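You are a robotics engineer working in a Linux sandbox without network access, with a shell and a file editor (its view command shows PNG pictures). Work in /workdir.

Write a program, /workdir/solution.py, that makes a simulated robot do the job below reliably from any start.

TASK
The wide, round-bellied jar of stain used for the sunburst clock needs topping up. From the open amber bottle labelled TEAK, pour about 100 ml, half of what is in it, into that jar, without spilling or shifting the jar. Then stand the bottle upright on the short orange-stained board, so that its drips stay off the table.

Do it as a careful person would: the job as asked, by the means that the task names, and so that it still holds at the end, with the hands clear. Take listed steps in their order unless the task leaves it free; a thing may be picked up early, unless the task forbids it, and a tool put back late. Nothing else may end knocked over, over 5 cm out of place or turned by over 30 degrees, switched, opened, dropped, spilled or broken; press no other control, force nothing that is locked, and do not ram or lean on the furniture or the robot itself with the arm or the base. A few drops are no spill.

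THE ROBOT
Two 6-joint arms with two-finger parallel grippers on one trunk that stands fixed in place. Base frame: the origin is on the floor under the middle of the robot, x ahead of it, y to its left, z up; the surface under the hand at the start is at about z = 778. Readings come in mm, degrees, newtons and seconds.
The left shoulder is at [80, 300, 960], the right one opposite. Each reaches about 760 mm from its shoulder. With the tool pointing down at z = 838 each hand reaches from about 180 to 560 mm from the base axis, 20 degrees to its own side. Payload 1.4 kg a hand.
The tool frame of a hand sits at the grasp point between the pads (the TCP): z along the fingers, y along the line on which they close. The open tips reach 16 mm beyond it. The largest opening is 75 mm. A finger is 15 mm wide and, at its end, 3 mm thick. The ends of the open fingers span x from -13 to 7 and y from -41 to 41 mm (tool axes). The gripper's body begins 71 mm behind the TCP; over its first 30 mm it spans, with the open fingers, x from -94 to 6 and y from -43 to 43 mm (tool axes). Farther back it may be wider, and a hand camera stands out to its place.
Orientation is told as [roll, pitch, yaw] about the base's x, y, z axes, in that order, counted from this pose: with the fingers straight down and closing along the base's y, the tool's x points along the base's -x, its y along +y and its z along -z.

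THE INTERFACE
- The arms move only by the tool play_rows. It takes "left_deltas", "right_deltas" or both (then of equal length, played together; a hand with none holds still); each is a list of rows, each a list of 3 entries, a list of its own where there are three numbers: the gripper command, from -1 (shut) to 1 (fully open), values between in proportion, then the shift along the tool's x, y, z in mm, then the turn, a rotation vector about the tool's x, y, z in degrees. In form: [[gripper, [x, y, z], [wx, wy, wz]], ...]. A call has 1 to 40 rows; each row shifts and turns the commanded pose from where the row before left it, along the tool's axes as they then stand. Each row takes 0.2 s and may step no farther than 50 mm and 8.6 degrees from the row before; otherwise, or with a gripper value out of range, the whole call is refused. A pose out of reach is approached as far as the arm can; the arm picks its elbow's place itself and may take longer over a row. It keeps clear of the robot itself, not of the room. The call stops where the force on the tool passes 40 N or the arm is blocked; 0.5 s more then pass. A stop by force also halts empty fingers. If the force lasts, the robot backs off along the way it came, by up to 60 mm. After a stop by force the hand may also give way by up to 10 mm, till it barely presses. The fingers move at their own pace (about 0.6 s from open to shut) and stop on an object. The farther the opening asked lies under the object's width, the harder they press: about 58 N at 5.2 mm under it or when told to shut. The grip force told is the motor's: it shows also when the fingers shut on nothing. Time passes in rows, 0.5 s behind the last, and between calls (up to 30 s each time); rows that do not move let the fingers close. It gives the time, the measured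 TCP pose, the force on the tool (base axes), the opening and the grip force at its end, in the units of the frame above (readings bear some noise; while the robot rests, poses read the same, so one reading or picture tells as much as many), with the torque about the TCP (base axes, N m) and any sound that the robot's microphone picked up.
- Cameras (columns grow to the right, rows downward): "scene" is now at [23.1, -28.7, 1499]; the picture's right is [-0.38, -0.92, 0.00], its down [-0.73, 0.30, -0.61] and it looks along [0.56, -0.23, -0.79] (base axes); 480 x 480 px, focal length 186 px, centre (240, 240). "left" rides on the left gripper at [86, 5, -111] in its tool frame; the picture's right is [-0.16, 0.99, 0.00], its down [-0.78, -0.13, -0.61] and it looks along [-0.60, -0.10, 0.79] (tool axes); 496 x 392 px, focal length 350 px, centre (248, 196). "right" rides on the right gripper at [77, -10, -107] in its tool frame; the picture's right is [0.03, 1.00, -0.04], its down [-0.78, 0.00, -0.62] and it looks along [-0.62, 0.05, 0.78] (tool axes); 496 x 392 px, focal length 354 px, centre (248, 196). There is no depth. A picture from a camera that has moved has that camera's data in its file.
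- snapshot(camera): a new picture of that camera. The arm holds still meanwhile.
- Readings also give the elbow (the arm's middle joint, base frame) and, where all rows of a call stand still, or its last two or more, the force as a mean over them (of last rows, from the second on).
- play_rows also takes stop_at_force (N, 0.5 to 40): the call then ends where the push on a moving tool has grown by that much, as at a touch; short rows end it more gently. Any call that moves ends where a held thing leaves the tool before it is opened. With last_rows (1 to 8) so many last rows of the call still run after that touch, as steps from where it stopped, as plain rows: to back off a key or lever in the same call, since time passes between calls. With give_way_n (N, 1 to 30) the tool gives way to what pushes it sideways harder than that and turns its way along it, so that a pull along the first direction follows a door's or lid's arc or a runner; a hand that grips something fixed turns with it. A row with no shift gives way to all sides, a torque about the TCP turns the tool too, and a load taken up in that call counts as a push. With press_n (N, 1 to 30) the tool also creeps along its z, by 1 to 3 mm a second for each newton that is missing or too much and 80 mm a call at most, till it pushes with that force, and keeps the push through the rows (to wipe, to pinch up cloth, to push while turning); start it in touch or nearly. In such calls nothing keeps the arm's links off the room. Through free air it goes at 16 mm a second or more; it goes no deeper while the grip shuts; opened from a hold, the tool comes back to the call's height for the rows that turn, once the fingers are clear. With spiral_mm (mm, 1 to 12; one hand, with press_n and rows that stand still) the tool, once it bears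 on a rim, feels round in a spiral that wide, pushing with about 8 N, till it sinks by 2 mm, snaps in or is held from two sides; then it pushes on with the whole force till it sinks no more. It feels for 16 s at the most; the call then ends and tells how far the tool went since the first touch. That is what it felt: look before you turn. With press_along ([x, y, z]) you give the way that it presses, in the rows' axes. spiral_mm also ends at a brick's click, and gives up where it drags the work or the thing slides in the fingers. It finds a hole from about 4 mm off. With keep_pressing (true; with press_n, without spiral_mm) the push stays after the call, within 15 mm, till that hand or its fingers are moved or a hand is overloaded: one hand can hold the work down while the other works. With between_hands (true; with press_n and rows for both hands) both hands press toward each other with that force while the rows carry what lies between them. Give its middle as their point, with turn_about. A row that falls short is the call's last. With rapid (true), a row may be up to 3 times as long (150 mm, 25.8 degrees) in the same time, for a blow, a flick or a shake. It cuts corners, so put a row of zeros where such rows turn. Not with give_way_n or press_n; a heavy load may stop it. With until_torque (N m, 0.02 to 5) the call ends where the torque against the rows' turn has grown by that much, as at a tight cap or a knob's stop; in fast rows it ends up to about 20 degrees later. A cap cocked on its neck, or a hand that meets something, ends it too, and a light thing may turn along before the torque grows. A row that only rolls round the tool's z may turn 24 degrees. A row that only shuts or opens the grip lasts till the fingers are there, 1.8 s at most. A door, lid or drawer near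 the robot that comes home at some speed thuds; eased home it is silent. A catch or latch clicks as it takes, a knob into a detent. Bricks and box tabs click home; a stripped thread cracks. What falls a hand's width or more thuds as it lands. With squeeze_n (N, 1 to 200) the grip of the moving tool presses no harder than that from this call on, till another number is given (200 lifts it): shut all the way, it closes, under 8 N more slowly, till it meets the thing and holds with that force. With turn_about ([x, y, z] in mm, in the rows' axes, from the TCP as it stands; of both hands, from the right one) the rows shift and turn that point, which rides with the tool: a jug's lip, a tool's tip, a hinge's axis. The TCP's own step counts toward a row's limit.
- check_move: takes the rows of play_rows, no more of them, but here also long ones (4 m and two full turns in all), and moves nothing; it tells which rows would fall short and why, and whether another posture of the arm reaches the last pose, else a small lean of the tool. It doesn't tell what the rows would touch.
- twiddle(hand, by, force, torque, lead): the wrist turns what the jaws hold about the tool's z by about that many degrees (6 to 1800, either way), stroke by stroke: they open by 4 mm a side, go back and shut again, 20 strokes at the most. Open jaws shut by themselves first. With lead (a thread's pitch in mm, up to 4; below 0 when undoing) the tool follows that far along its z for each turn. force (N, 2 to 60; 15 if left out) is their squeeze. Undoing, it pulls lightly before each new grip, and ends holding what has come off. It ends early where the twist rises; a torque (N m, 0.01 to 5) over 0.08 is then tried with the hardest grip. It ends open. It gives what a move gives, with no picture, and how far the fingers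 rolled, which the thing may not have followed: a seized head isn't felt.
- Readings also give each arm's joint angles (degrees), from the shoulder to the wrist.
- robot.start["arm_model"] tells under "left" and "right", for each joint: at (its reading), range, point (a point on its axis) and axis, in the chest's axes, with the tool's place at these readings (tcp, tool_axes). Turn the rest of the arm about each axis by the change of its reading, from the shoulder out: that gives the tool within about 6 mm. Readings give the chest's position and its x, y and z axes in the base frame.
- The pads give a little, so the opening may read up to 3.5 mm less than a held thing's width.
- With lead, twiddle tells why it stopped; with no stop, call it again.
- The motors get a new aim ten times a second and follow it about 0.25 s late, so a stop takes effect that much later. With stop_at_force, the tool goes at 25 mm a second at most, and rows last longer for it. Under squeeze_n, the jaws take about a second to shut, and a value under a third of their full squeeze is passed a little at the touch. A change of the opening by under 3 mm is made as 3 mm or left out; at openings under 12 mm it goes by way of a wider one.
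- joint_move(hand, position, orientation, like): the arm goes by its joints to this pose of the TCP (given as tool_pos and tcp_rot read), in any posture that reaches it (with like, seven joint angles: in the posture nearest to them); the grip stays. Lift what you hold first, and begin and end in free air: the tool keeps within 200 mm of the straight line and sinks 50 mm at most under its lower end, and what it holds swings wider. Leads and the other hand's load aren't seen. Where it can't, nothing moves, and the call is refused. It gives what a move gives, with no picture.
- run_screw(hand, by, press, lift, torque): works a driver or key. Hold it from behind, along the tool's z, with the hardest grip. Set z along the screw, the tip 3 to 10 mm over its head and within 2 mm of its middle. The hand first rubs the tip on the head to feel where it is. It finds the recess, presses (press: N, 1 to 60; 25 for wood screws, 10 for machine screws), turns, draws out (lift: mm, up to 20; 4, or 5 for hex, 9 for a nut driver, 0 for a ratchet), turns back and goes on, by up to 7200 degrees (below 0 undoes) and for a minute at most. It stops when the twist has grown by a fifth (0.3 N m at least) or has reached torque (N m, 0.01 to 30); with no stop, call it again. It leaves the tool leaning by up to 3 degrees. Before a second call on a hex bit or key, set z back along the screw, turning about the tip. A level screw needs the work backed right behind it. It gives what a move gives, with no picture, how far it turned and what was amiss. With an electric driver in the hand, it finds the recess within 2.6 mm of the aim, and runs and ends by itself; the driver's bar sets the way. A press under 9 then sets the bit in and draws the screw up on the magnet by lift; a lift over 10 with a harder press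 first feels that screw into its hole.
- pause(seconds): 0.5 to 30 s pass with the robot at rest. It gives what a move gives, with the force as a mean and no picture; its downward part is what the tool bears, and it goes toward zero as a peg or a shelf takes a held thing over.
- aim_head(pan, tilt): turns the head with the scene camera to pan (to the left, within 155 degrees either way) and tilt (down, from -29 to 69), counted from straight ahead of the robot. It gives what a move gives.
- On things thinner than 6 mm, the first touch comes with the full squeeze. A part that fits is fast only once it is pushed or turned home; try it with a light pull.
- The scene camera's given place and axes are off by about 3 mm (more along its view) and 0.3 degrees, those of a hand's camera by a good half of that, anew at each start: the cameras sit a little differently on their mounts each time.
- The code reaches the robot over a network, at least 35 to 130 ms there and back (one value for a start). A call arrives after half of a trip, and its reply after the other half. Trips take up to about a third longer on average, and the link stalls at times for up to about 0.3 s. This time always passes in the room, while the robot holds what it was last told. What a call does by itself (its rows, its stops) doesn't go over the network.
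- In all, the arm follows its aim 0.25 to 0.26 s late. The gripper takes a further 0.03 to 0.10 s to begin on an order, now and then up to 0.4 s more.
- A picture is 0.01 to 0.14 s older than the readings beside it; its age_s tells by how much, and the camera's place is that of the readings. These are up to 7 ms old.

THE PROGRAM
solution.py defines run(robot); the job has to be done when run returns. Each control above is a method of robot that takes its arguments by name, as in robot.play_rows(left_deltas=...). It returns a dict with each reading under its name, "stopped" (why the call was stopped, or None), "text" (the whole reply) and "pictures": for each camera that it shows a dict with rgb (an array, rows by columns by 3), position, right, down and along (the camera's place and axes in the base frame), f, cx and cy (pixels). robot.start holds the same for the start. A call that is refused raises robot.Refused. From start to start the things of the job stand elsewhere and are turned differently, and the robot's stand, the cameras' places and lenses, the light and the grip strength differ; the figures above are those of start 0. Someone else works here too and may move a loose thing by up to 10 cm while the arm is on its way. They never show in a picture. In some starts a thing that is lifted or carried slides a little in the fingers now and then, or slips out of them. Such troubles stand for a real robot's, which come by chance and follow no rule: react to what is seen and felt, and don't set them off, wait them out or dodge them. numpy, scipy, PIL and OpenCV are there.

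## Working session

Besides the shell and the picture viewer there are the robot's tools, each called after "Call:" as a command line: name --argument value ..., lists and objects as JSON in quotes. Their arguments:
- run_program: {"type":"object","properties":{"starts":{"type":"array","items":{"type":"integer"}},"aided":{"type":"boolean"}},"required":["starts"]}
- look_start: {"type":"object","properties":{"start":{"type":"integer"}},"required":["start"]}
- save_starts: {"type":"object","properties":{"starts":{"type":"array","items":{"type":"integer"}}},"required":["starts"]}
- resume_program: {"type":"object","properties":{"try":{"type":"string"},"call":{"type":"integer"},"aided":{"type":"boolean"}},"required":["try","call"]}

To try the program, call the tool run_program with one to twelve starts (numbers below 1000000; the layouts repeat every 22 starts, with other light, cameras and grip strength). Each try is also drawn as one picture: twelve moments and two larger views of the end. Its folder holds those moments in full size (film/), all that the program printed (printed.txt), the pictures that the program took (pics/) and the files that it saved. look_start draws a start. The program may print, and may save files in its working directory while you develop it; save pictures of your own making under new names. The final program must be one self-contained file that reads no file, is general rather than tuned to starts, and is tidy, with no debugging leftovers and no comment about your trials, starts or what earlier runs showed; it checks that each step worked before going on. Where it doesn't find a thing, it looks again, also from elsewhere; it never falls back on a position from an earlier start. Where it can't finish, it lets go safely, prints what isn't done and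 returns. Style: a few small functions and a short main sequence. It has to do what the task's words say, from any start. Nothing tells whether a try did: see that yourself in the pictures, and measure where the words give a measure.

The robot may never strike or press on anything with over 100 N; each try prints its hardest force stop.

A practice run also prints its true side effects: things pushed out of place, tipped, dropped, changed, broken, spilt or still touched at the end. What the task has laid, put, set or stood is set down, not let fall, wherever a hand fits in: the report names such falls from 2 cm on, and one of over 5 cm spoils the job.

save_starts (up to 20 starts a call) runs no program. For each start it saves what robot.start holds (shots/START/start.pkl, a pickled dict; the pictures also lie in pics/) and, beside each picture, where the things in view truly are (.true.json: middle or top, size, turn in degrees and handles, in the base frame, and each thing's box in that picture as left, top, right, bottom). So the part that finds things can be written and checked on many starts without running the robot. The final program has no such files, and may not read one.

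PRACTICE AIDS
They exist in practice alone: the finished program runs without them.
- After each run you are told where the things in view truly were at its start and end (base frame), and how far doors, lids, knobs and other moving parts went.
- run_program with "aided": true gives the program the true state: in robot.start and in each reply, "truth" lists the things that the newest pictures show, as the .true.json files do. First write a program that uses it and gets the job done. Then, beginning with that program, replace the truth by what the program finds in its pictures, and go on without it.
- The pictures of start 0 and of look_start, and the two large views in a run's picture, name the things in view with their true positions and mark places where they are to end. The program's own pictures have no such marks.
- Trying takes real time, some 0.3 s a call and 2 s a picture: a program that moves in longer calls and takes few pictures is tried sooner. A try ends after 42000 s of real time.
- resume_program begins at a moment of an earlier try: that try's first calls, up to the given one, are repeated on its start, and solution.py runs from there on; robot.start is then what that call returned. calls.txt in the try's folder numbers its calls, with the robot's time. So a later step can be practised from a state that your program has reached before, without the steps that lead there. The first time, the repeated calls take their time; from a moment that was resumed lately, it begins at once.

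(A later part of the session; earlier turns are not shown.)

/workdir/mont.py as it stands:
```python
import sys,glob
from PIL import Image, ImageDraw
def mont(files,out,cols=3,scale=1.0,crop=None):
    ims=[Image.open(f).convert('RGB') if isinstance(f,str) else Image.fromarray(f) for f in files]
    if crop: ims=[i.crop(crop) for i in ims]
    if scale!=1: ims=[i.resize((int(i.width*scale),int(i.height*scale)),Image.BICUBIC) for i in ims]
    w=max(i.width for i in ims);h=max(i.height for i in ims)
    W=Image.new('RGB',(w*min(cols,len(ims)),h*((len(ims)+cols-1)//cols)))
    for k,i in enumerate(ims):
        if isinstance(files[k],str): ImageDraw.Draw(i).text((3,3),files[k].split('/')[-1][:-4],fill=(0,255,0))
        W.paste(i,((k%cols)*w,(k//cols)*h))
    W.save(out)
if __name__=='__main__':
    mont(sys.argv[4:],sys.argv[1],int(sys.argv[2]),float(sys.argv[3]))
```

```bash
cd /workdir/dev && cat p1_geometry.py p2_arm.py
```

```text
"""Pours about 100 ml of teak stain into the round jar and stands the bottle on the stained board.

Lengths are in mm, angles in degrees. A pose is (rotation matrix, position); the bottle is given
by (foot, axis).
"""
from contextlib import suppress

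import cv2
import numpy as np
from scipy.ndimage import gaussian_filter1d
from scipy.spatial.transform import Rotation

POUR_ML = 100.0
X, Y, UP = np.eye(3)
SIDE = {"left": 1, "right": -1}
TABLE = 778.0                       # nominal: the hand's camera and touch give the working heights
BOARD = np.array([130.0, 65.0, 16.0])
JAR_HEIGHT, BOTTLE_HEIGHT = 122.5, 188.0
PROFILE = ([0, 8, 110, 114, 121, 128, 136, 166, BOTTLE_HEIGHT],     # the bottle's heights and radii
           [29, 33.2, 33.2, 32.7, 32.5, 31.4, 28.1, 14.5, 14.5])
LABEL_EDGES = [34.4, 91.1, 110.6]
GRIP_HEIGHT, GRIP_PITCH, GRIP_DEPTH = 94.0, 20.0, 4.0
SQUEEZE = np.array([1, 0.945, 1])   # how the bottle gives in the grip, along the tool's axes
BODY_WIDTH = 52.0                   # the least opening of a hand that holds the bottle's body
CLEAR_HEIGHT = 270.0                # of the hand over the table, clear of all that stands there
APPROACH = [(170, 160, 66.0), (95, 40), (55, 0), (28, 0), (0, 0)]     # behind and above the grip; pitch
READY_TILT = 68.0                   # the bottle's tilt at which the stain is still far from the lip
WRIST = np.array([-44.0, 0, -166.3])    # on the axis of the wrist's roll, in the tool's frame
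DROOP = np.array([0, 1.0, 0, 2.0, 0, 0])     # the usual offset of each joint from its reading
OFFSET_SPREAD = np.array([0.8, 0.8, 0.8, 1.5, 1.5, 2.5])


class Trouble(Exception):
    """A step did not work."""


# ---------------------------------------------------------------- geometry

def unit(v):
    return v / (np.linalg.norm(v, axis=-1, keepdims=True) + 1e-12)


def dot(a, b):
    return (a * b).sum(-1)


def turn(axis, angle):
    return Rotation.from_rotvec(axis * np.radians(angle)[..., None]).as_matrix()


def turn_vector(rotation):
    return Rotation.from_matrix(rotation).as_rotvec(degrees=True)


def heading(azimuth):
    a = np.radians(azimuth)
    return np.stack([np.cos(a), np.sin(a), 0 * a], -1)


def distance(a, b):
    """How far apart two places are on the table."""
    return np.linalg.norm((a - b)[..., :2], axis=-1)


def angle_about(axis, a, b):
    """The angle from a to b, both square to the axis."""
    return np.degrees(np.arctan2(dot(np.cross(a, b), axis), dot(a, b)))


def angle_between(a, b):
    return angle_about(unit(np.cross(a, b)), a, b)


def align(a, b):
    """The shortest rotation that takes direction a to direction b."""
    return turn(unit(np.cross(a, b)), angle_between(a, b))


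def facing(azimuth, pitch, roll=0.0):
    """The tool's rotation when it points along an azimuth, pitched down and rolled."""
    return turn(UP, azimuth) @ turn(Y, 90.0 + pitch) @ turn(UP, roll)


def ramp(x, zero, one):
    return np.clip((x - zero) / (one - zero), 0, 1)


def grid(*axes):
    return np.stack(np.meshgrid(*axes, indexing="ij"), -1).reshape(-1, len(axes)).astype(float)


def rings(radii, angles, heights):
    r, a, z = grid(radii, angles, heights).T
    return r[:, None] * heading(a) + z[:, None] * UP


def bottle_surface(foot, axis):
    points = np.vstack([rings([r + 3], np.r_[0:360:20], [z]) for z, r in zip(*PROFILE)])
    return foot + points @ align(UP, axis).T


def project(picture, points):
    d = points - picture["position"]
    scale = picture["f"] / np.maximum(d @ picture["along"], 5.0)
    return np.stack([picture["cx"] + scale * (d @ picture["right"]),
                     picture["cy"] + scale * (d @ picture["down"])], -1) - 0.5


def sample(image, pixels):
    flat = pixels.reshape(-1, pixels.shape[-2], 2).astype(np.float32)
    values = cv2.remap(image, flat[..., 0], flat[..., 1], cv2.INTER_LINEAR)
    return values.reshape(pixels.shape[:-1] + image.shape[2:])


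def clear_of(picture, bodies):
    """1 where none of the convex bodies, each given by points, shows in the picture, else 0."""
    clear = np.ones(picture["rgb"].shape[:2], np.float32)
    for points in bodies:
        cv2.fillConvexPoly(clear, cv2.convexHull(project(picture, points).round().astype(np.int32)), 0)
    return clear


# ---------------------------------------------------------------- the arms

def arm_base(hand):
    return np.array([60.0, 300 * SIDE[hand], 960])


def drawn_in(hand, point, reach, at_most=np.inf):
    """A point, brought toward an arm's base if it lies beyond a reach."""
    away = (point - arm_base(hand)) * [1, 1, 0]
    return point - np.clip(np.linalg.norm(away) - reach, 0, at_most) * unit(away)


def posture(hand, rotation, position):
    """The places and axes of an arm's six joints at a tool pose, and the least angle left to a limit."""
    wrist, tool = position + rotation @ WRIST, rotation[..., 2]
    base = arm_base(hand) + 0 * wrist
    out = unit((wrist - base) * [1, 1, 0])
    across = np.cross(UP, out)
    link = unit(tool - dot(tool, across)[..., None] * across)
    yaw_axis = np.cross(across, link)
    shoulder, cuff = base + 20 * out, wrist - 74 * link
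    span = np.linalg.norm(cuff - shoulder, axis=-1, keepdims=True)
    cosine = np.clip((span ** 2 + 264 ** 2 - 252.2 ** 2) / (2 * 264 * span), -1, 1)
    line = (cuff - shoulder) / span
    elbow = shoulder + 264 * (cosine * line + np.sqrt(1 - cosine ** 2) * np.cross(line, across))
    angles = np.stack([angle_about(UP, X, out), angle_about(across, UP, elbow - shoulder),
                       angle_about(across, elbow - shoulder, cuff - elbow) + 13.8,
                       angle_about(across, cuff - elbow, link) - 13.8, angle_about(yaw_axis, link, tool),
                       angle_about(tool, yaw_axis, rotation[..., 0])], -1)
    margin = np.minimum(angles - [-148, -88, 30, -88, -88, -118], [148, 118, 175, 88, 88, 118] - angles)
    return (np.stack([base, shoulder, elbow, cuff, wrist, wrist], -2),
            np.stack([UP + 0 * out, across, across, across, yaw_axis, tool], -2), margin.min(-1))


class Arm:
    """One arm. Its poses are the readings corrected by what is known of the joints' offsets."""

    def __init__(self, robot, hand):
        self.robot, self.hand = robot, hand
        self.grip, self.offsets = 1.0, DROOP
        self.held = None            # the bottle in the tool's frame
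        self.read(robot.start)
        self.aim = self.reading
        (rotation, position), camera = self.reading, robot.start["pictures"][hand]
        self.camera = dict(camera, position=(camera["position"] - position) @ rotation,
                           **{key: camera[key] @ rotation for key in ("right", "down", "along")})

    def read(self, reply):
        turned = Rotation.from_euler("xyz", reply[self.hand + "_tcp_rot"], degrees=True).as_matrix()
        self.reading = turned * [-1, 1, -1], np.array(reply[self.hand + "_tool_pos"], float)
        self.width = reply[self.hand + "_width"]

    def leverage(self, pose, point):
        """How a degree at each joint turns the tool, and how it shifts a point that rides with it."""
        joints, axes, _ = posture(self.hand, *pose)
        return axes, np.radians(np.cross(axes, point - joints))

    def error(self, reading):
        spin, shift = self.leverage(reading, reading[1])
        return turn(self.offsets @ spin, 1.0), self.offsets @ shift

    @property
    def pose(self):
        spin, shift = self.error(self.reading)
        return spin @ self.reading[0], shift + self.reading[1]

    def to_room(self, foot, axis):
        rotation, position = self.pose
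        return position + rotation @ foot, rotation @ axis

    def to_tool(self, foot, axis):
        rotation, position = self.pose
        return (foot - position) @ rotation, axis @ rotation

    def calibrate(self, seen, place):
        """Estimates the joints' offsets from the hand's view of a thing that stands upright at a place."""
        foot, axis = self.to_room(*seen)
        spin, shift = self.leverage(self.reading, foot)
        model = np.vstack([spin.T[:2] / 0.4, shift.T / 7, np.diag(1 / OFFSET_SPREAD)])
        misfit = np.r_[turn_vector(align(axis, UP))[:2] / 0.4, (place - foot) / 7, (DROOP - self.offsets) / OFFSET_SPREAD]
        self.offsets = self.offsets + np.linalg.lstsq(model, misfit, rcond=None)[0]

    def play(self, aims):
        for first in range(0, len(aims), 40):
            path = [self.aim] + aims[first:first + 40]
            rows = [[self.grip, ((q - p) @ r).tolist(), turn_vector(r.T @ s).tolist()]
                    for (r, p), (s, q) in zip(path, path[1:])]
            try:
                reply = self.robot.play_rows(**{self.hand + "_deltas": rows})
            except self.robot.Refused as refusal:
                raise Trouble(f"a move was refused: {refusal}") from refusal
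            self.read(reply)
            if reply["stopped"] or "out of reach" in reply["text"]:
                self.aim = self.reading
                raise Trouble(f"the {self.hand} arm stopped: {reply['stopped'] or 'out of reach'}")
            self.aim = path[-1]

    def go(self, rotation, position, pace=20.0):
        """Swings round the arm's base to a pose, at most `pace` mm a row, allowing for the joints' lag."""
        wanted = rotation, position
        for _ in range(3):
            spin, shift = self.error(wanted)
            wanted = spin.T @ rotation, position - shift
        end = self.aim[0] @ self.reading[0].T @ wanted[0], self.aim[1] - self.reading[1] + wanted[1]
        base, start = arm_base(self.hand), self.aim
        a, b = ((p + r @ WRIST - base) * [1, 1, 0] for r, p in (start, end))
        swing = angle_about(UP, X, b) - angle_about(UP, X, a)
        rest = turn_vector(turn(UP, -swing) @ end[0] @ start[0].T)
        way = max(np.linalg.norm(end[1] - start[1]), np.linalg.norm(b - a), 4 * (abs(swing) + np.linalg.norm(rest)))
        aims = []
        for s in np.sin(np.linspace(0, np.pi / 2, 2 + int(1.6 * way / pace))[1:]) ** 2:
            r = turn(UP, s * swing) @ turn(rest, s) @ start[0]
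            p = base + turn(UP, s * swing) @ ((1 - s) * a + s * turn(UP, -swing) @ b) - r @ WRIST
            aims.append((r, np.r_[p[:2], (1 - s) * start[1][2] + s * end[1][2]]))
        self.play(aims)

    def settle(self, rotation, position, pace=20.0, within=3.0):
        """Goes to a pose and makes up for what friction leaves undone."""
        for _ in range(3):
            self.go(rotation, position, pace)
            if np.linalg.norm(self.pose[1] - position) < within:
                break

    def shift(self, step, pace=20.0):
        self.go(self.pose[0], self.pose[1] + step, pace)

    def roll(self, angle, pace=2.0):
        """Turns the last joint alone, at most `pace` degrees a row."""
        rotation, position = self.aim
        rolled = rotation @ turn(UP, np.linspace(0, angle, 2 + int(abs(angle) / pace))[1:])
        self.play([(r, position + (rotation - r) @ WRIST) for r in rolled])

    def set_grip(self, grip):
        self.grip = grip
        self.play([self.aim] * 3)

    def gripper(self):
        """The gripper's body and fingers as convex bodies in the tool's frame."""
        half = self.width / 2 + 2
        finger = np.vstack([grid([-13, 7], [half, half + 4], [16]), grid([-94, 7], [half, half + 24], [-66])])
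        return [grid([-94, 7], [-55, 55], [-100, -63]), finger, finger * [1, -1, 1]]

    def bodies(self):
        """The whole arm and what it holds as convex bodies in the room."""
        rotation, position = self.pose
        (_, shoulder, elbow, cuff, wrist, _), axes, _ = posture(self.hand, rotation, position)
        chain = [shoulder, elbow, elbow + 60 * turn(axes[2], -76.2) @ unit(cuff - elbow), cuff,
                 wrist - 45 * axes[4], wrist, position + rotation @ [-44, 0, -110]]
        ball = np.vstack([rings([48], np.r_[0:360:45], [-24, 24]), [50 * UP, -50 * UP]])
        carried = self.gripper() + [np.vstack([ball / 2 + self.camera["position"], ball / 2 + [0, 0, -110]])]
        carried += [bottle_surface(*self.held)] if self.held else []
        return ([np.vstack([a + ball, b + ball]) for a, b in zip(chain, chain[1:])]
                + [position + points @ rotation.T for points in carried])

    def picture(self):
        """A new picture of the hand's camera, placed in the tool's frame."""
        picture = dict(self.camera, rgb=self.robot.snapshot(camera=self.hand)["pictures"][self.hand]["rgb"])
        return dict(picture, clear=clear_of(picture, self.gripper()[:1]))
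```

```bash
cd /workdir/dev && cat p3_scene.py p4_hand.py p5_pour.py
```

```text
# ---------------------------------------------------------------- the scene camera

def colour_maps(picture):
    """How well each pixel fits the things' colours, judged against the grey room and the table."""
    rgb = picture["rgb"].astype(np.float32) + 1
    lit = rgb[rgb.sum(-1) > np.percentile(rgb.sum(-1), 35)]
    cast = np.median(lit / lit.mean(1, keepdims=True), 0)
    rgb, lit = rgb / cast, lit / cast
    wood = np.median(lit[lit[:, 0] / lit[:, 2] >= min(1.35, np.percentile(lit[:, 0] / lit[:, 2], 98))], 0)
    light = rgb[..., 0] / wood[0]
    warmth = np.log(rgb[..., 0] / rgb[..., 2]) / np.log(max(wood[0] / wood[2], 1.3))
    return {"white": ramp(warmth, 1.1, 0.55) * ramp(light, 0.4, 0.6),
            "dark": ramp(light, 0.85, 0.55),
            "amber": ramp(warmth, 0.6, 1.4) * ramp(light, 0.95, 0.6),
            "orange": ramp(warmth, 1.1, 1.6) * ramp(light, 0.7, 0.95),
            "maroon": ramp(warmth, 0.15, 0.45) * ramp(light, 0.6, 0.42)}


def board_probes(yaw):
    def frame(grow):
        x, y = BOARD[:2] / 2 + grow
        return np.vstack([grid(np.linspace(-55, 55, 7), [-y, y], [BOARD[2]]), grid([-x, x], [-22, -8, 8, 22], [BOARD[2]])])
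    spin = turn(UP, yaw).T
    return [("orange", 1, np.vstack([frame(-4), frame(-18)]) @ spin), ("orange", 0, frame(5) @ spin)]


# Each thing is a list of looks; a look is a list of (colour, wanted or not, points). The points are
# counted from the thing's foot, with x toward the camera.
LOOKS = {
    "bottle": [[("amber", 1, np.vstack([rings([33], np.r_[-75:76:15], [102]), rings([10, 25], np.r_[0:360:45], [122]),
                                        rings([5], [-90, 90], [165, 180])])),
                ("white", 1, np.vstack([rings([33], np.r_[-60:61:15], [43, 55]), rings([33], [-60, 0, 60], [70, 83])])),
                ("dark", 1, rings([33], np.r_[-45:46:15], [16])),
                ("white", 0, np.vstack([rings([34], np.r_[-45:46:15], [15]), rings([41], [-80, 80], [40, 60, 80])]))]],
    "jar": [[("maroon", 1, np.vstack([rings([30, 62], np.r_[0:360:30], [60]), rings([47], np.r_[0:360:30], [8, 118])])),
             ("maroon", 0, np.vstack([rings([76], [-105, -90, -75, 75, 90, 105], [60]), rings([61], np.r_[140:221:20], [126]),
                                      rings([73], np.r_[-50:51:20], [15])]))]],
    "board": [board_probes(yaw) for yaw in np.arange(0.0, 180, 7.5)],
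}
LEAST_MATCH = {"bottle": 0.32, "jar": 0.7, "board": 0.55}


def match(picture, looks, feet, in_view):
    """How well the best of the looks fits at each of the feet, from 0 to 1.

    A thing of which less than the share in_view shows fits worse for it.
    """
    toward = unit((picture["position"] - feet) * [1, 1, 0])
    axes = np.stack([toward, np.cross(UP, toward), 0 * toward + UP], 1)

    def agreement(colour, wanted, points):
        pixels = project(picture, feet[:, None] + points @ axes)
        seen = sample(picture["clear"], pixels)
        agree = 1 - abs(sample(picture["maps"][colour], pixels) - wanted)
        return (agree * seen).sum(1) / np.maximum(seen.sum(1), in_view * len(points))

    return np.max([np.prod([agreement(*part) for part in look], 0) for look in looks], 0)


def spot(picture, name, board=None):
    """Where a thing's foot is in a scene picture, or None unless nearly all of it shows."""
    looks, feet = LOOKS[name], grid(np.r_[-400:900:10], np.r_[-1150:1150:10], [TABLE])
    feet = feet[np.min([distance(feet, arm_base(hand)) for hand in SIDE], 0) < 850]
    feet = feet[np.argsort(-match(picture, [looks[0][:1]], feet, 1.0))[:1200]]
    foot = feet[match(picture, looks, feet, 1.0).argmax()]
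    for step in (8.0, 2.5, 0.6):
        feet = foot + step * grid(range(-4, 5), range(-4, 5), [0])
        scores = match(picture, looks, feet, 0.4)
        foot = feet[scores.argmax()]
    if match(picture, looks, foot[None], 1.0)[0] < max(LEAST_MATCH[name], 0.85 * scores.max()):
        return None
    if name == "bottle" and board is not None and distance(foot, board) < BOARD[0] / 2:
        ray = picture["position"] - foot - GRIP_HEIGHT * UP
        return foot + BOARD[2] * ray / ray[2]
    return foot


# ---------------------------------------------------------------- the hand's camera

def outline(picture, foot, axis):
    """Pixels on the bottle's flanks and on the edges of its label, and the edges' normals there."""
    eye = picture["position"] - foot
    near = unit(eye - (eye @ axis) * axis)
    z = np.tile(np.r_[10:110:4, 112:163:2.5, 178:187:4], 2)
    r, below, above = (np.interp(z + step, *PROFILE) for step in (0, -2, 2))
    slope = (above - below) / 4
    grazing = np.arccos(np.clip((r - slope * (z - eye @ axis)) / (eye @ near), -1, 1))
    flanks = np.c_[z, grazing * np.repeat([1, -1], len(z) // 2)]
    height, angle = np.vstack([flanks, grid(LABEL_EDGES, np.radians(np.linspace(-60, 60, 20)))]).T[..., None]
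    radial = np.cos(angle) * near + np.sin(angle) * np.cross(axis, near)
    points = foot + height * axis + np.interp(height, *PROFILE) * radial
    tangents = np.vstack([axis + slope[:, None] * radial[:len(z)], np.cross(axis, radial[len(z):])])
    pixels = project(picture, points)
    return pixels, unit(project(picture, points + 0.01 * tangents) - pixels)[:, ::-1] * [1, -1]


def edge_directions(picture):
    """Each pixel's edge direction as a double angle; all distinct edges count alike."""
    image = cv2.GaussianBlur(np.sqrt(picture["rgb"].astype(np.float32)), (0, 0), 1.5)
    gx, gy = cv2.Sobel(image, -1, 1, 0), cv2.Sobel(image, -1, 0, 1)
    xx, xy, yy = dot(gx, gx), dot(gx, gy), dot(gy, gy)
    return np.dstack([xx - yy, 2 * xy]) * (picture["clear"] / (xx + yy + 2))[..., None]


def search(picture, guesses, reach):
    """Of the guesses, each shifted across the view by up to reach, the one whose outline meets most edges."""
    edges, found = edge_directions(picture), []
    for foot, axis in guesses:
        per_pixel = (foot + 80 * axis - picture["position"]) @ picture["along"] / picture["f"]
        steps = np.arange(-reach / per_pixel, reach / per_pixel, 2.0)
        shifts = grid(steps, steps)
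        pixels, normals = outline(picture, foot, axis)
        nx, ny = normals.T
        votes = np.tensordot(sample(edges, shifts[:, None] + pixels), np.c_[nx * nx - ny * ny, 2 * nx * ny])
        shift = per_pixel * shifts[votes.argmax()] @ [picture["right"], picture["down"]]
        found.append((votes.max(), foot + shift, axis))
    return max(found, key=lambda item: item[0])[1:]


def refine(picture, foot, axis, leeway):
    """Fits the outline to the edges near it; gives foot, axis and the share of it that lies on an edge.

    The leeway tells how readily the fit may shift along, and lean about, each of the three axes.
    """
    image = np.sqrt(picture["rgb"].astype(np.float32))

    def placed(change):
        leaning = turn(change[3:], 1.0) @ axis
        return foot + change[:3] + GRIP_HEIGHT * (axis - leaning), leaning

    change, stiffness = np.zeros(6), np.diag(1 / np.square(leeway))
    for span in (6, 4, 3, 2, 2):
        pixels, normals = outline(picture, *placed(change))
        across = np.arange(-span, span + 0.01, 0.1)
        ahead, behind = (sample(image, pixels[:, None] + normals[:, None] * (across[:, None] + s)) for s in (0.7, -0.7))
        contrast = gaussian_filter1d(np.linalg.norm(ahead - behind, axis=-1), 3, axis=1)
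        gaps = across[contrast.argmax(1)]
        shown = sample(picture["clear"], np.array([pixels + s * normals for s in (span + 2, -span - 2)])).min(0) > 0.9
        used = shown & (contrast.max(1) > 0.3)
        slopes = np.array([dot(outline(picture, *placed(change + nudge))[0] - pixels, normals) * 100
                           for nudge in np.eye(6) / 100])
        step = np.zeros(6)
        for _ in range(6):
            weighted = slopes * used / (1 + (4 * (gaps - step @ slopes) / span) ** 2)
            step = np.linalg.solve(weighted @ slopes.T + stiffness, weighted @ gaps - stiffness @ change)
        change = change + step
    return (*placed(change), np.sum(used & (abs(gaps - step @ slopes) < 0.8)) / max(shown.sum(), 40))


def locate(picture, guesses, reach, leeway):
    """The bottle's foot and axis in a hand's picture."""
    foot, axis, share = refine(picture, *search(picture, guesses, reach), leeway)
    if share < 0.5:
        raise Trouble("the hand's camera does not show the bottle where it should be")
    return foot, axis


def sight(arm, foot, reach):
    """The bottle that stands within reach of a foot in the room, as the hand's camera sees it."""
    picture, (foot, axis) = arm.picture(), arm.to_tool(foot, UP)
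    ray = unit(foot + 80 * axis - picture["position"])
    guesses = [(foot + depth * ray, axis) for depth in np.linspace(-reach, reach, 13)]
    return locate(picture, guesses, reach, [20, 20, 20, 5, 5, 5])


def check_hold(arm):
    """Measures how the bottle sits in the fingers, in which it may slide and swing; gives the picture."""
    if arm.width < BODY_WIDTH:
        raise Trouble("the bottle has slipped from the fingers")
    picture, leeway = arm.picture(), [3, 1, 3, 0.5, 3, 0.5]
    rounded = dict(picture, position=picture["position"] / SQUEEZE,      # a camera to which the bottle is round
                   **{key: picture[key] * SQUEEZE for key in ("right", "down", "along")})
    foot, axis, share = refine(rounded, *arm.held, leeway)
    if share < 0.6:
        middles = grid(np.r_[-5:36:5], [(arm.held[0] + GRIP_HEIGHT * arm.held[1])[1]], np.r_[-30:13:3])
        guesses = [(middle - GRIP_HEIGHT * axis, axis) for axis in turn(Y, np.r_[-40:1:5]) @ -X for middle in middles]
        foot, axis = locate(rounded, guesses, 3, leeway)
    arm.held = foot, axis
    return picture


def gauge(arm, least, most):
    """The ml in the tilted bottle, from where the stain's light surface meets its dark side above the label."""
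    picture = check_hold(arm)
    (foot, axis), up = arm.held, UP @ arm.pose[0]
    rise = unit(up - (up @ axis) * axis)
    near = np.cross(axis, rise)
    near *= np.sign(near @ (picture["position"] - foot))
    z = np.arange(3.5, BOTTLE_HEIGHT)
    heights = (np.arange(-25, 8, 0.1)[:, None] - (z - 120) * (up @ axis)) / (up @ rise)
    bore = np.interp(z, *PROFILE) - 1.5
    wetted = 2 * np.arccos(np.clip(-heights / bore, -1, 1))
    volumes = (wetted - np.sin(wetted)) @ bore ** 2 / 2000
    shown = (z > 112) & (z < 134)
    z, heights = z[shown], heights[:, shown]
    widths = np.sqrt(np.maximum(np.interp(z, [123, 140], [27, 19]) ** 2 - heights ** 2, 0))
    edges = foot + z[:, None] * axis + heights[..., None] * rise + widths[..., None] * near
    light = sample(np.log(picture["rgb"][..., 1].astype(np.float32) + 5), project(picture, edges))
    steps = np.median(gaussian_filter1d(light, 4, axis=0, order=1), 1)
    return volumes[np.argmax(steps - (volumes < least) - (volumes > most))]
```

```bash
cd /workdir/dev && cat p6_steps.py; cat wrap.py; cat x_tests.py; cat ed.py
```

```text
# ---------------------------------------------------------------- choosing the hand and its directions

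def side_pose(foot, azimuth, back, above, pitch=GRIP_PITCH):
    """The tool's pose behind and above its grip on a bottle that stands at a foot."""
    return facing(azimuth, pitch), foot + (GRIP_HEIGHT + above) * UP + (GRIP_DEPTH - back) * heading(azimuth)


def stream(foot, axis):
    """The point just beyond the bottle's lip under which the stain lands."""
    return foot + (BOTTLE_HEIGHT + 13) * axis


def pouring_pose(target, held, azimuth, sense, roll):
    """The pose from which a roll of the wrist alone lays the bottle level with its stream at a target."""
    level, rotation = facing(azimuth, 4.0, sense * 90.0), facing(azimuth, 4.0, sense * roll)
    return rotation, target - level @ stream(*held) * [1, 1, 0] + (level - rotation) @ WRIST


def over_mouth(hand, jar):
    """The target over a jar's mouth: its middle or, at the end of the arm's reach, its near half."""
    return drawn_in(hand, jar, 722, 20) + (JAR_HEIGHT + 80) * UP


def ease(hand, poses, jar=None):
    """How comfortably an arm takes all of the poses: far from joint limits, its own stand and the jar."""
    room = []
    for rotation, position in poses:
        joints, axes, margin = posture(hand, rotation, position)
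        camera = position + rotation @ [85, 0, -110]
        room += [margin, np.linalg.norm(camera - np.clip(camera, [-78, -410, 0], [153, 410, 893]), axis=-1) - 30]
        if jar is not None:
            room += [distance(point, jar) - 150 for point in (camera, joints[..., 3, :])]
    return np.minimum(np.min(room, 0), 20) - 5 * abs(dot(axes[..., 1, :], axes[..., 5, :]))


def plan_side(hand, foot, jar, stations):
    """The ease and the azimuth of the best side from which to hold the bottle at a foot."""
    azimuths = np.arange(-180.0, 180, 4)
    return max(zip(ease(hand, [side_pose(foot, azimuths, *station) for station in stations], jar), azimuths))


def plan_pour(hand, jar, eye):
    """The merit, azimuth and sense of roll of the best way to pour: at ease, with the jar in the eye's view."""
    azimuths, plans = np.arange(-180.0, 180, 4), []
    axis = turn(Y, -GRIP_PITCH) @ -X
    for sense in (1, -1):
        poses = [pouring_pose(over_mouth(hand, jar) + 40 * UP, (-GRIP_HEIGHT * axis, axis), azimuths, sense, roll)
                 for roll in (READY_TILT, 97.0)]
        links = posture(hand, *poses[0])[0][:, 2:]
        hidden = ramp(angle_between(links - eye, jar + 60 * UP - eye).min(1), 9, 3)
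        plans.append((*max(zip(ease(hand, poses) - 8 * hidden, azimuths)), sense))
    return max(plans)


# ---------------------------------------------------------------- moves

def aloft(position):
    return np.r_[position[:2], TABLE + CLEAR_HEIGHT]


def tilt(arm):
    return angle_between(arm.to_room(*arm.held)[1], UP)


def carriage(arm, azimuth):
    """The tool's rotation for travel: with the bottle upright or, if empty, with the camera raised."""
    if not arm.held:
        return facing(azimuth, 55.0)
    rotation = facing(azimuth, GRIP_PITCH)
    return align(rotation @ arm.held[1], UP) @ rotation


def rise(arm):
    rotation, position = arm.pose
    reach, pace = (620, 14) if arm.held else (490, 30)
    arm.go(carriage(arm, angle_about(UP, Y, rotation[:, 1])), aloft(drawn_in(arm.hand, position, reach)), pace)


def park(arm, outward):
    """Stretches an arm out, clear of the table, at an angle outward from straight ahead."""
    azimuth = float(SIDE[arm.hand] * outward)
    rotation = carriage(arm, azimuth)
    arm.go(rotation, aloft(arm_base(arm.hand) + 430 * heading(azimuth) - rotation @ WRIST), 18 if arm.held else 30)


def stand_off(arm, position, azimuth, sense):
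    """Holds the bottle upright behind and beside a pouring position."""
    arm.go(carriage(arm, azimuth), aloft(position - 120 * heading(azimuth - 25 * sense)), 16)


def hover(arm, foot, azimuth, above):
    """Brings the upright bottle to a height above a foot."""
    rotation = carriage(arm, azimuth)
    arm.go(rotation, foot + above * UP - rotation @ arm.held[0], min(above / 5, 16))


def set_down(arm):
    """Lowers the bottle until it stands, which shows as the arm no longer following, and lets go."""
    lags = [arm.reading[1][2] - arm.aim[1][2]]
    for _ in range(22):
        arm.play([(arm.aim[0], arm.aim[1] - 3.5 * UP)])
        lags.append(arm.reading[1][2] - arm.aim[1][2])
        if lags[-1] - min(lags) > 5:
            return withdraw(arm)
    raise Trouble("there is nothing under the bottle")


def withdraw(arm):
    """Opens the hand, draws it back along its fingers and raises it."""
    arm.held = None
    arm.set_grip(1.0)
    rotation, position = arm.aim
    if position[2] < TABLE + BOTTLE_HEIGHT + 40:
        arm.play([(rotation, position - back * rotation[:, 2]) for back in (3, 8, 15, 24, 36, 50, 65, 80)])
    rise(arm)


# ---------------------------------------------------------------- the job

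class Job:
    """The robot, and what it has found out and done so far."""

    def __init__(self, robot):
        self.robot, self.arms = robot, [Arm(robot, hand) for hand in SIDE]
        self.arm = self.arms[0]             # the arm at work
        self.pan, self.tilt = robot.start["head pan, tilt"]
        self.aside = (120, -10) if abs(self.pan) < 55 else (-10, 120)     # where the arms hide least
        self.eye = robot.start["pictures"]["scene"]["position"]
        self.places, self.views = {}, {}    # each thing's foot as the scene camera has it, and that picture
        self.steady = {}                    # whether a thing was found twice running at the same place
        self.bias = np.zeros(3)             # from the scene camera's places to the working arm's
        self.origin = None                  # the foot and azimuth at which the bottle was taken
        self.full, self.left = None, 2 * POUR_ML     # the ml in the bottle at first and now

    def masked(self, picture, *bodies):
        """A scene picture without what the arms, and any other bodies, now hide."""
        return dict(picture, clear=clear_of(picture, [*self.arms[0].bodies(), *self.arms[1].bodies(), *bodies]))

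    def view(self):
        picture = self.robot.snapshot(camera="scene")["pictures"]["scene"]
        return dict(picture, maps=colour_maps(picture))

    def lookouts(self):
        """Scene pictures: first as the robot stands, then with the arms and the head turned elsewhere."""
        yield self.view()
        for stance, pan, nod in ((0, 0, self.tilt), (1, 0, self.tilt), (0, 30, 58.0), (0, -30, 58.0)):
            for arm in self.arms:
                park(arm, self.aside[stance])
            self.robot.aim_head(pan=float(np.clip(self.pan + pan, -150, 150)), tilt=nod)
            yield self.view()

    def find(self, name):
        """Looks for a thing with the scene camera; gives its foot."""
        for picture in self.lookouts():
            foot = spot(self.masked(picture), name, self.places["board"] if "board" in self.views else None)
            if foot is not None:
                self.steady[name] = name in self.places and distance(foot, self.places[name]) < 7
                self.places[name], self.views[name] = foot, picture
                return foot
        raise Trouble(f"the {name} is nowhere to be seen")

    def confirm(self, name, *bodies):
        """Checks, as far as the arms and other bodies leave it in view, that a thing is where it was found."""
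        before, after = (match(self.masked(picture, *bodies), LOOKS[name], self.places[name][None], 0.4)[0]
                         for picture in (self.views[name], self.view()))
        if after < (0.5 if self.steady[name] else 0.8) * before - 0.1:
            del self.views[name]
            raise Trouble(f"the {name} seems to have been moved")


def choose_arm(job, bottle, jar):
    """Sets the arm to work that is best placed both to take the bottle and to pour; parks the other."""
    def merit(arm):
        eases = [plan_side(arm.hand, bottle, jar, APPROACH)[0], plan_pour(arm.hand, jar, job.eye)[0]]
        return min(eases) + 0.2 * sum(eases)

    idle, job.arm = sorted(job.arms, key=merit)
    park(idle, job.aside[0])
    return job.arm


def take_bottle(job):
    """Closes in on the bottle under the hand's camera, grips it round the body and lifts it."""
    jar, bottle = job.find("jar"), job.find("bottle")
    arm = choose_arm(job, bottle, jar)
    foot, azimuth = bottle, plan_side(arm.hand, bottle, jar, APPROACH)[1]
    for station, pace, reach in zip(APPROACH, (30, 24, 14, 8, 6), (45, 25, 15, 10, 10)):
        arm.settle(*side_pose(foot, azimuth, *station), pace, pace / 3)
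        job.confirm("bottle")
        seen = sight(arm, foot, reach)
        arm.calibrate(seen, bottle)
        foot = arm.to_room(*seen)[0]
    if distance(foot, bottle) > 13 and not job.steady["bottle"]:
        raise Trouble("the cameras disagree about where the bottle stands")
    job.bias, job.origin = foot - bottle, (foot, azimuth)
    arm.set_grip(-1.0)
    arm.held = seen
    check_hold(arm)
    arm.shift(40 * UP, 5)
    check_hold(arm)
    rise(arm)


def needs_new_grip(job):
    """Whether the bottle, not yet wet, has slid till the fingers near its shoulder or its lip nears the hand."""
    foot, axis = job.arm.held
    return job.full is None and (-foot @ axis > GRIP_HEIGHT + 14 or stream(foot, axis)[2] < -56)


def aim_lip(job):
    """Brings the tilted bottle's lip over the jar; gives the stream's target and the sense of roll."""
    arm, jar = job.arm, job.bias + (job.places["jar"] if "jar" in job.views else job.find("jar"))
    _, azimuth, sense = plan_pour(arm.hand, jar, job.eye)
    target = over_mouth(arm.hand, jar)
    stand_off(arm, pouring_pose(target, arm.held, azimuth, sense, READY_TILT)[1], azimuth, sense)
    job.confirm("jar")
    check_hold(arm)
    for _ in range(3):
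        rotation, position = pouring_pose(target, arm.held, azimuth, sense, READY_TILT)
        arm.go(rotation, position + 25 * UP, 12)
        check_hold(arm)
        if distance(pouring_pose(target, arm.held, azimuth, sense, READY_TILT)[1], arm.pose[1]) < 9:
            break
    for _ in range(6):
        low = position[2] - arm.pose[1][2]
        if abs(low + 1) > 4:
            arm.play([(arm.aim[0], arm.aim[1] + share * low * UP) for share in (0.3, 0.7, 1)])
    if needs_new_grip(job):
        raise Trouble("the bottle has slid in the fingers")
    return target, sense


def pour(job, target, sense):
    """Tips the bottle step by step, gauging what is left in it, until enough has run out."""
    arm, amounts = job.arm, []
    brim = 100.0 - job.left / 15        # about the tilt at which the stain begins to run
    for short in (8.5, 6, 4.5, 3.5, 2.5):
        arm.roll(sense * (brim - short - tilt(arm)))
        amounts.append(gauge(arm, job.left - 70, job.left + 70))
    job.left = np.median(amounts[1:])
    job.full = job.full or job.left
    job.confirm("jar")
    for _ in range(40):
        if distance(stream(*arm.to_room(*arm.held)), target) > 18:
            raise Trouble("the bottle's lip is not over the middle of the jar")
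        if job.full - job.left > POUR_ML - 13 or tilt(arm) > 97:      # the rest runs out on the way back
            break
        arm.roll(sense * 0.7)
        job.left = gauge(arm, job.left - 30, job.left + 15)
    arm.roll(-sense * 6.0, 3.1)
    arm.read(job.robot.pause(seconds=1.0))
    job.left = gauge(arm, job.left - 35, job.left + 15)


def right_bottle(arm):
    """Rolls a tipped bottle back while its lip is still over the jar, then raises it upright."""
    sense = np.sign(arm.pose[0][2, 1])
    if tilt(arm) > READY_TILT:
        arm.roll(sense * (READY_TILT - tilt(arm)))
    if tilt(arm) > 30:
        stand_off(arm, arm.pose[1], angle_about(UP, X, arm.pose[0][:, 2]), sense)
    else:
        rise(arm)


def top_up_jar(job):
    def short():
        return job.full is None or job.full - job.left < POUR_ML - 13

    if short():
        if not job.arm.held:
            take_bottle(job)
        if needs_new_grip(job):
            put_back(job)
            take_bottle(job)
        pour(job, *aim_lip(job))
        right_bottle(job.arm)
    if short():
        raise Trouble(f"only {job.full - job.left:.0f} ml have run out")


def stand_on_board(job):
    if not job.arm.held:
        take_bottle(job)
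    arm, board = job.arm, job.find("board")
    azimuth = plan_side(arm.hand, board, job.places["jar"], APPROACH[1:])[1]
    foot = board + job.bias + BOARD[2] * UP - 5 * heading(azimuth)      # the arm stretches as it is unloaded
    for above in (160, 80, 45, 22):
        hover(arm, foot, azimuth, above)
        job.confirm("board")
        check_hold(arm)
    set_down(arm)
    park(arm, job.aside[0])
    bottle = job.find("bottle")
    job.confirm("board", bottle_surface(bottle, UP))
    if distance(bottle, board) > 20:
        raise Trouble("the bottle does not stand on the middle of the board")


def put_back(job):
    """Stands the bottle where it was taken."""
    for above in (175, 80, 35):
        hover(job.arm, *job.origin, above)
    set_down(job.arm)


def recover(job):
    """Brings the working hand clear of the table, with the bottle upright if it still has it by the body."""
    arm = job.arm
    if arm.held:
        arm.read(job.robot.pause(seconds=1.0))
    if arm.held and arm.width > BODY_WIDTH:
        right_bottle(arm)
    elif arm.held and arm.width > 15 and arm.pose[1][2] > job.origin[0][2] + BOTTLE_HEIGHT - 10:     # by the neck
        arm.held = arm.to_tool(arm.pose[1] - (BOTTLE_HEIGHT - 15) * UP, UP)
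        put_back(job)
    else:
        withdraw(arm)


def attempt(job, step, tries=5):
    """Does a step; after a trouble it gets clear and begins the step anew."""
    for left in reversed(range(tries)):
        try:
            return step(job)
        except Trouble as trouble:
            recover(job)
            if not left:
                raise
            print(f"Trying again: {trouble}.")


def run(robot):
    job, undone = Job(robot), ["pouring the stain into the jar", "standing the bottle on the board"]
    try:
        for arm in job.arms:
            rise(arm)
        for step in (top_up_jar, stand_on_board):
            attempt(job, step)
            undone.pop(0)
        print(f"Poured {job.full - job.left:.0f} of {job.full:.0f} ml; the bottle stands on the board.")
    except Trouble as trouble:
        print(f"Not done: {' and '.join(undone)}, as {trouble}.")
        if job.arm.held:
            with suppress(Trouble):
                put_back(job)

# ======== development wrapper
import sys,pickle,time,traceback
np.set_printoptions(precision=1,suppress=True,linewidth=200)
def note(*a):
    with open('notes.txt','a') as f: print(*a,file=f)
class Log:
    def __init__(s,robot): s._r=robot; s.start=robot.start; s.Refused=robot.Refused; s.items=[('start',{},dict(robot.start))]; s.seen={}; s.n=0; s.t=0; s.watch(robot.start)
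    def watch(s,r):
        s.t=r.get('t',s.t);T=r.get('truth') or []
        for x in (T.get('things',[]) if isinstance(T,dict) else T):
            n=x['name'];c=np.array(x.get('centre',[0,0,0]))
            if n in s.seen and n!='lid' and np.linalg.norm(c-s.seen[n].get('centre',c))>2.5 and not (n=='teak stain bottle' and any(a.held for a in JOB.arms)): note('  MOVED',n,s.seen[n]['centre'],'->',c,'call',s.n)
            s.seen[n]=x
    def __getattr__(s,n):
        f=getattr(s._r,n)
        def g(**k):
            s.n+=1;assert s.n<700; r=f(**k); s.items.append((n,k,dict(r))); s.watch(r); return r
        return g
def patch(owner,name,after):
    f=getattr(owner,name) if owner else globals()[name]
    def g(*a,**k):
        t=time.process_time();r=f(*a,**k);after(r,time.process_time()-t,*a,**k);return r
    if owner: setattr(owner,name,g)
    else: globals()[name]=g
def tb(n='teak stain bottle'):
    x=LOG.seen.get(n);return f"true {x['centre']} {x.get('tilt')}" if x else ''
def rec(kind,**k): LOG.items.append((kind,k,{}))
def _job(r,dt,s,robot):
    global JOB;JOB=s
patch(Job,'__init__',_job)
patch(Arm,'play',lambda r,dt,s,aims:note(f'#{LOG.n} t{LOG.t:.0f}',s.hand[0],len(aims),'at',s.pose[1],'lag',s.reading[1]-s.aim[1],'w',s.width,'m%.0f'%min(posture(s.hand,*a)[2] for a in aims),tb() if s.held else ''))
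patch(Arm,'picture',lambda r,dt,s:rec('picture',pic={k:v for k,v in r.items() if k!='clear'},pose=s.pose,reading=s.reading,held=s.held,hand=s.hand,width=s.width,t=LOG.t,n=LOG.n,truth=dict(LOG.seen)))
patch(Arm,'calibrate',lambda r,dt,s,seen,place:note('  offsets',s.offsets,'foot',s.to_room(*seen)[0],tb()))
def _ref(r,dt,pic,foot,axis,*a):
    note('  fit mid',r[0]+94*r[1],'axis',np.degrees(np.arcsin(r[1][1:])),'share %.2f'%r[2])
    rec('fit',init=(foot,axis),out=r)
patch(None,'refine',_ref)
patch(None,'spot',lambda r,dt,pic,name,*a,**k:note(f'#{LOG.n}  spot',name,r,'' if r is None else 'score %.2f'%match(pic,LOOKS[name],r[None],1)[0],tb({'bottle':'teak stain bottle','jar':'round stain jar','board':'stained sample board'}[name])))
patch(None,'plan_side',lambda r,dt,h,*a:note('  side',h,np.array(r)))
patch(None,'plan_pour',lambda r,dt,h,*a:note('  pour',h,np.array(r)))
patch(None,'gauge',lambda r,dt,arm,*a:note('  gauge %.1f tilt %.1f dt %.2f'%(r,tilt(arm),dt)))
def _view(r,dt,s):
    global VIEW;VIEW=r
patch(Job,'view',_view)
_confirm=Job.confirm
def confirm(s,name,*b):
    then=s.views[name]
    try: _confirm(s,name,*b)
    finally: note(f'#{LOG.n}  confirm',name,'-',*['%.2f'%match(s.masked(p,*b),LOOKS[name],s.places[name][None],.4)[0] for p in (then,VIEW)])
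Job.confirm=confirm
_recover=recover
def recover(job):
    note('TROUBLE',sys.exc_info()[1]);_recover(job)
_run=run
def run(robot):
    global LOG
    LOG=Log(robot)
    try: _run(LOG)
    except Exception: note(traceback.format_exc());print(traceback.format_exc().splitlines()[-1])
    finally: pickle.dump(LOG.items,open('log.pkl','wb'))

_run2=run
def run(robot):
    global over_mouth,spot
    T=robot.start['truth'];T={x['name']:x for x in (T['things'] if isinstance(T,dict) else T)}
    key=round(T['teak stain bottle']['centre'][0])
    if key in (289,522):    # measure the gauge: pour beside the jar, the report tells the ml
        om=over_mouth
        over_mouth=lambda hand,jar: om(hand,jar)+np.array([-60,SIDE[hand]*140,0])
    if key in (435,239,500):    # stale places: the first find of each thing is displaced, with its picture
        done=set();f0=Job.find
        def find(s,name):
            foot=f0(s,name)
            if name not in done:
                done.add(name);d={'bottle':np.array([30.,-55,0]) if key!=500 else np.array([28.,-20,0]),'jar':np.array([-15.,22,0]),'board':np.array([35.,40,0])}[name]
                s.places[name]=foot=foot+d;s.views[name]=dict(s.views[name],position=s.views[name]['position']+d)
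            return foot
        Job.find=find
    _run2(robot)
def sub(f,pairs):
    s=open(f).read()
    for a,b in pairs:
        if isinstance(a,tuple):
            i=s.index(a[0]);j=s.index(a[1],i) if a[1] else len(s);s=s[:i]+b+s[j:]
        else:
            assert a in s,(f,a);s=s.replace(a,b)
    open(f,'w').write(s)
```

```bash
cd /workdir/runs; for s in 3 13 2; do echo == $s; grep -E "gauge|TROUBLE|spot|confirm" 016_start$s/notes.txt | cut -c1-150 | awk '/gauge/{printf "%s@%s ",$2,$4;next}{print}' ; done
```

```text
== 3
#3  spot jar None  true [95.0, 910.0, 848.0] 0
#7  spot jar [ 90.6 918.1 778. ] score 0.93 true [95.0, 910.0, 848.0] 0
#8  spot bottle [238.1 630.6 778. ] score 0.79 true [239.0, 627.0, 881.0] 0
#11  confirm bottle - 0.79 0.00
TROUBLE the bottle seems to have been moved
#14  spot jar None  true [95.0, 910.0, 848.0] 0
#18  spot jar [ 91.9 918.8 778. ] score 0.94 true [95.0, 910.0, 848.0] 0
#19  spot bottle [237.5 630.  778. ] score 0.80 true [239.0, 627.0, 881.0] 0
#22  confirm bottle - 0.00 0.00
#25  confirm bottle - 0.00 0.00
#28  confirm bottle - 0.00 0.00
#32  confirm bottle - 0.00 0.00
#36  confirm bottle - 0.00 0.00
#44  confirm jar - 0.94 0.95
178.5@77.9 173.4@80.2 176.7@82.4 172.1@82.8 170.5@84.2 #60  confirm jar - 0.94 0.93
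170.5@85.0 172.3@85.5 172.6@86.3 170.7@86.9 171.1@87.9 170.4@88.4 169.7@89.2 168.4@89.7 163.7@90.3 159.5@90.8 155.0@91.9 148.7@92.4 138.9@93.1 130.9@93.8 118.9@94.8 108.3@95.6 99.8@96.4 87.4@97.3 78.0@92.2 #102  spot board [-10.  605.7 778. ] score 0.90 true [-8.0, 599.0, 795.0] 0
#104  confirm board - 0.02 0.33
#107  confirm board - 0.00 0.32
#110  confirm board - 0.03 0.30
#113  confirm board - 0.01 0.30
#126  spot bottle [ 50.2 606.7 794. ] score 0.69 true [55.0, 618.0, 881.0] 0
#127  confirm board - 0.88 0.37
TROUBLE the board seems to have been moved
#130  spot jar [ 91.9 919.4 778. ] score 0.93 true [95.0, 910.0, 848.0] 0
#131  spot bottle [ 51.9 620.6 778. ] score 0.77 true [55.0, 618.0, 881.0] 0
#134  confirm bottle - 0.00 0.00
#137  confirm bottle - 0.00 0.00
#140  confirm bottle - 0.11 0.03
#143  confirm bottle - 0.13 0.09
#147  confirm bottle - 0.00 0.00
#154  spot board None  true [-10.0, 599.0, 795.0] 0
#159  spot board [-12.5 605.5 778. ] score 0.93 true [-10.0, 599.0, 795.0] 0
#162  confirm board - 0.94 0.92
#165  confirm board - 0.93 0.88
#168  confirm board - 0.92 0.71
#171  confirm board - 0.92 0.53
TROUBLE the board seems to have been moved
#174  spot board [-12.5 605.5 778. ] score 0.90 true [-10.0, 599.0, 795.0] 0
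#176  confirm board - 0.93 0.93
#179  confirm board - 0.92 0.89
#182  confirm board - 0.91 0.72
#185  confirm board - 0.92 0.53
#199  spot bottle [  1.5 595.2 794. ] score 0.71 true [2.0, 593.0, 897.0] 0
#200  confirm board - 0.93 0.73
== 13
#3  spot jar [711.9  45.  778. ] score 0.94 true [712.0, 42.0, 832.0] 0
#4  spot bottle [ 518.1 -177.5  778. ] score 0.66 true [522.0, -182.0, 865.0] 0
#7  confirm bottle - 0.66 0.66
#10  confirm bottle - 0.66 0.65
#13  confirm bottle - 0.27 0.28
#17  confirm bottle - 0.01 0.01
#20  confirm bottle - 0.00 0.00
#28  confirm jar - 0.96 0.96
210.6@77.7 212.7@80.5 210.8@81.9 211.0@83.1 207.5@84.4 #44  confirm jar - 0.26 0.27
204.8@84.9 203.9@85.6 205.9@86.3 201.8@87.2 194.6@87.9 188.7@88.5 181.8@89.1 172.0@89.9 159.7@90.6 149.0@91.4 133.8@91.9 127.7@92.8 115.1@93.7 107.6@88.3 #76  spot board [355.   93.1 778. ] score 0.90 true [355.0, 90.0, 779.0] 0
#78  confirm board - 0.90 0.89
#81  confirm board - 0.92 0.90
#84  confirm board - 0.93 0.89
#87  confirm board - 0.94 0.80
#101  spot bottle [358.5  91.4 794. ] score 0.50 true [359.0, 88.0, 881.0] 0
#102  confirm board - 0.91 0.88
== 2
#3  spot jar [652.5  -7.5 778. ] score 0.91 true [653.0, -11.0, 841.0] 0
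#4  spot bottle [ 435. -110.  778.] score 0.67 true [435.0, -110.0, 873.0] 0
#7  confirm bottle - 0.67 0.00
TROUBLE the bottle seems to have been moved
#10  spot jar None  true [653.0, -11.0, 841.0] 0
#15  spot jar [653.  -13.1 778. ] score 0.92 true [653.0, -11.0, 841.0] 0
#16  spot bottle [ 435. -110.  778.] score 0.70 true [435.0, -110.0, 873.0] 0
#20  confirm bottle - 0.70 0.69
#23  confirm bottle - 0.72 0.59
#27  confirm bottle - 0.36 0.27
#31  confirm bottle - 0.01 0.01
#34  confirm bottle - 0.00 0.00
TROUBLE the left arm stopped: stopped in row 8 (left hand): the held thing left the tool; the commanded pose is now the measured one
#45  spot jar None  true [653.0, -11.0, 841.0] 0
#50  spot jar [654.9 -11.9 778. ] score 0.92 true [653.0, -11.0, 841.0] 0
#51  spot bottle [ 429.4 -107.5  778. ] score 0.69 true [430.0, -106.0, 873.0] 0
#55  confirm bottle - 0.69 0.69
#59  confirm bottle - 0.71 0.56
#63  confirm bottle - 0.42 0.30
#67  confirm bottle - 0.00 0.00
#70  confirm bottle - 0.00 0.00
#78  confirm jar - 0.92 0.90
192.0@77.3 191.7@80.4 198.1@81.9 197.7@83.2 197.5@84.1 #95  confirm jar - 0.93 0.91
198.7@84.9 197.4@85.6 198.4@86.3 195.7@87.1 194.4@87.7 186.9@88.3 177.8@89.1 171.0@90.0 163.1@90.4 154.4@91.2 141.5@91.9 130.2@92.6 122.2@93.2 112.8@93.9 102.7@94.8 87.5@90.1 #131  spot board [400.    0.6 778. ] score 0.89 true [398.0, 2.0, 787.0] 0
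#133  confirm board - 0.89 0.34
TROUBLE the board seems to have been moved
#136  spot board [400.    1.3 778. ] score 0.91 true [398.0, 2.0, 787.0] 0
#138  confirm board - 0.91 0.89
#141  confirm board - 0.92 0.92
#144  confirm board - 0.93 0.92
#147  confirm board - 0.89 0.90
#162  spot bottle [400.7   1.3 794. ] score 0.56 true [399.0, 3.0, 889.0] 0
#163  confirm board - 0.83 0.83
```

```bash
cd /workdir/dev; cat show.py rep.py; ls ../runs/016_start3
```

```text
"""show.py run [call numbers]: hand pictures with the fitted outlines"""
import sys,pickle;sys.path.insert(0,'..')
from sol import *
from mont import mont
def pics(run):
    L=pickle.load(open(f'/workdir/runs/{run}/log.pkl','rb'));o=[]
    for n,k,r in L:
        if n=='picture':
            k['fits']=[];a=Arm.__new__(Arm);a.width=k['width'];k['pic']['clear']=clear_of(k['pic'],a.gripper()[:1]);o.append(k)
        if n=='fit': o[-1]['fits'].append(k)
    return o
def draw(k,fits=None):
    c=k['pic'];im=np.ascontiguousarray(c['rgb'].copy())
    cv2.drawContours(im,cv2.findContours((1-c['clear']).astype('uint8'),1,1)[0],-1,(0,120,255))
    for f in fits or k['fits']:
        for u,v in outline(c,*f['out'][:2])[0]: cv2.circle(im,(int(round(u)),int(round(v))),1,(0,255,0),-1)
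    cv2.putText(im,f"{k['n']} "+' '.join('%.2f'%f['out'][2] for f in fits or k['fits']),(5,18),0,.6,(0,255,0),2);return im
if __name__=='__main__':
    ims=[]
    for a in sys.argv[1:]:
        run,_,ns=a.partition(':');ims+=[draw(k) for k in pics(run) if (str(k['n']) in ns.split(',') if ns else k['fits'])]
    mont(ims,'../v/a.png',3 if len(ims)<10 else 4,1 if len(ims)<10 else .8)
from show import *
import glob,re
np.set_printoptions(precision=0,suppress=True,linewidth=220)
for d in sorted(sum([glob.glob('/workdir/runs/'+a+'*') for a in sys.argv[1:]],[])):
    run=d.split('/')[-1];P=pics(run);txt=open(d+'/notes.txt').read();o=[]
    for k in P:
        if k['held'] is None or not k['truth']: continue
        ax=k['pose'][0]@k['held'][1];T=k['truth'];t=angle_between(ax,UP)
        if t>84:
            b=T['teak stain bottle'];e=np.array(b['centre'])+94*ax-np.array(T['round stain jar']['centre'])-61*UP;dd=unit(ax*[1,1,0])
            o.append([e@dd,e@np.cross(UP,dd),b['centre'][2]+47*np.cos(np.radians(b['tilt']))-T['round stain jar']['centre'][2]-61,t-b['tilt'],b['tilt']])
    print(run,P[-1]['hand'] if P else '',*(('lip',np.mean(o,0)[:3],'tilt err %.1f max %d'%(np.mean(o,0)[3],np.max(o,0)[4])) if o else ()),'min share',min(re.findall(r'share (\S+)',txt)),'min margin',min(map(int,re.findall(r' m(-?\d+)',txt))))
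    print('   ',' '.join('%.0f'%float(a) for a,b in re.findall(r'gauge (\S+) tilt (\S+)',txt)))
calls.txt
film
film.png
log.pkl
notes.txt
pics
printed.txt
solution.py
```

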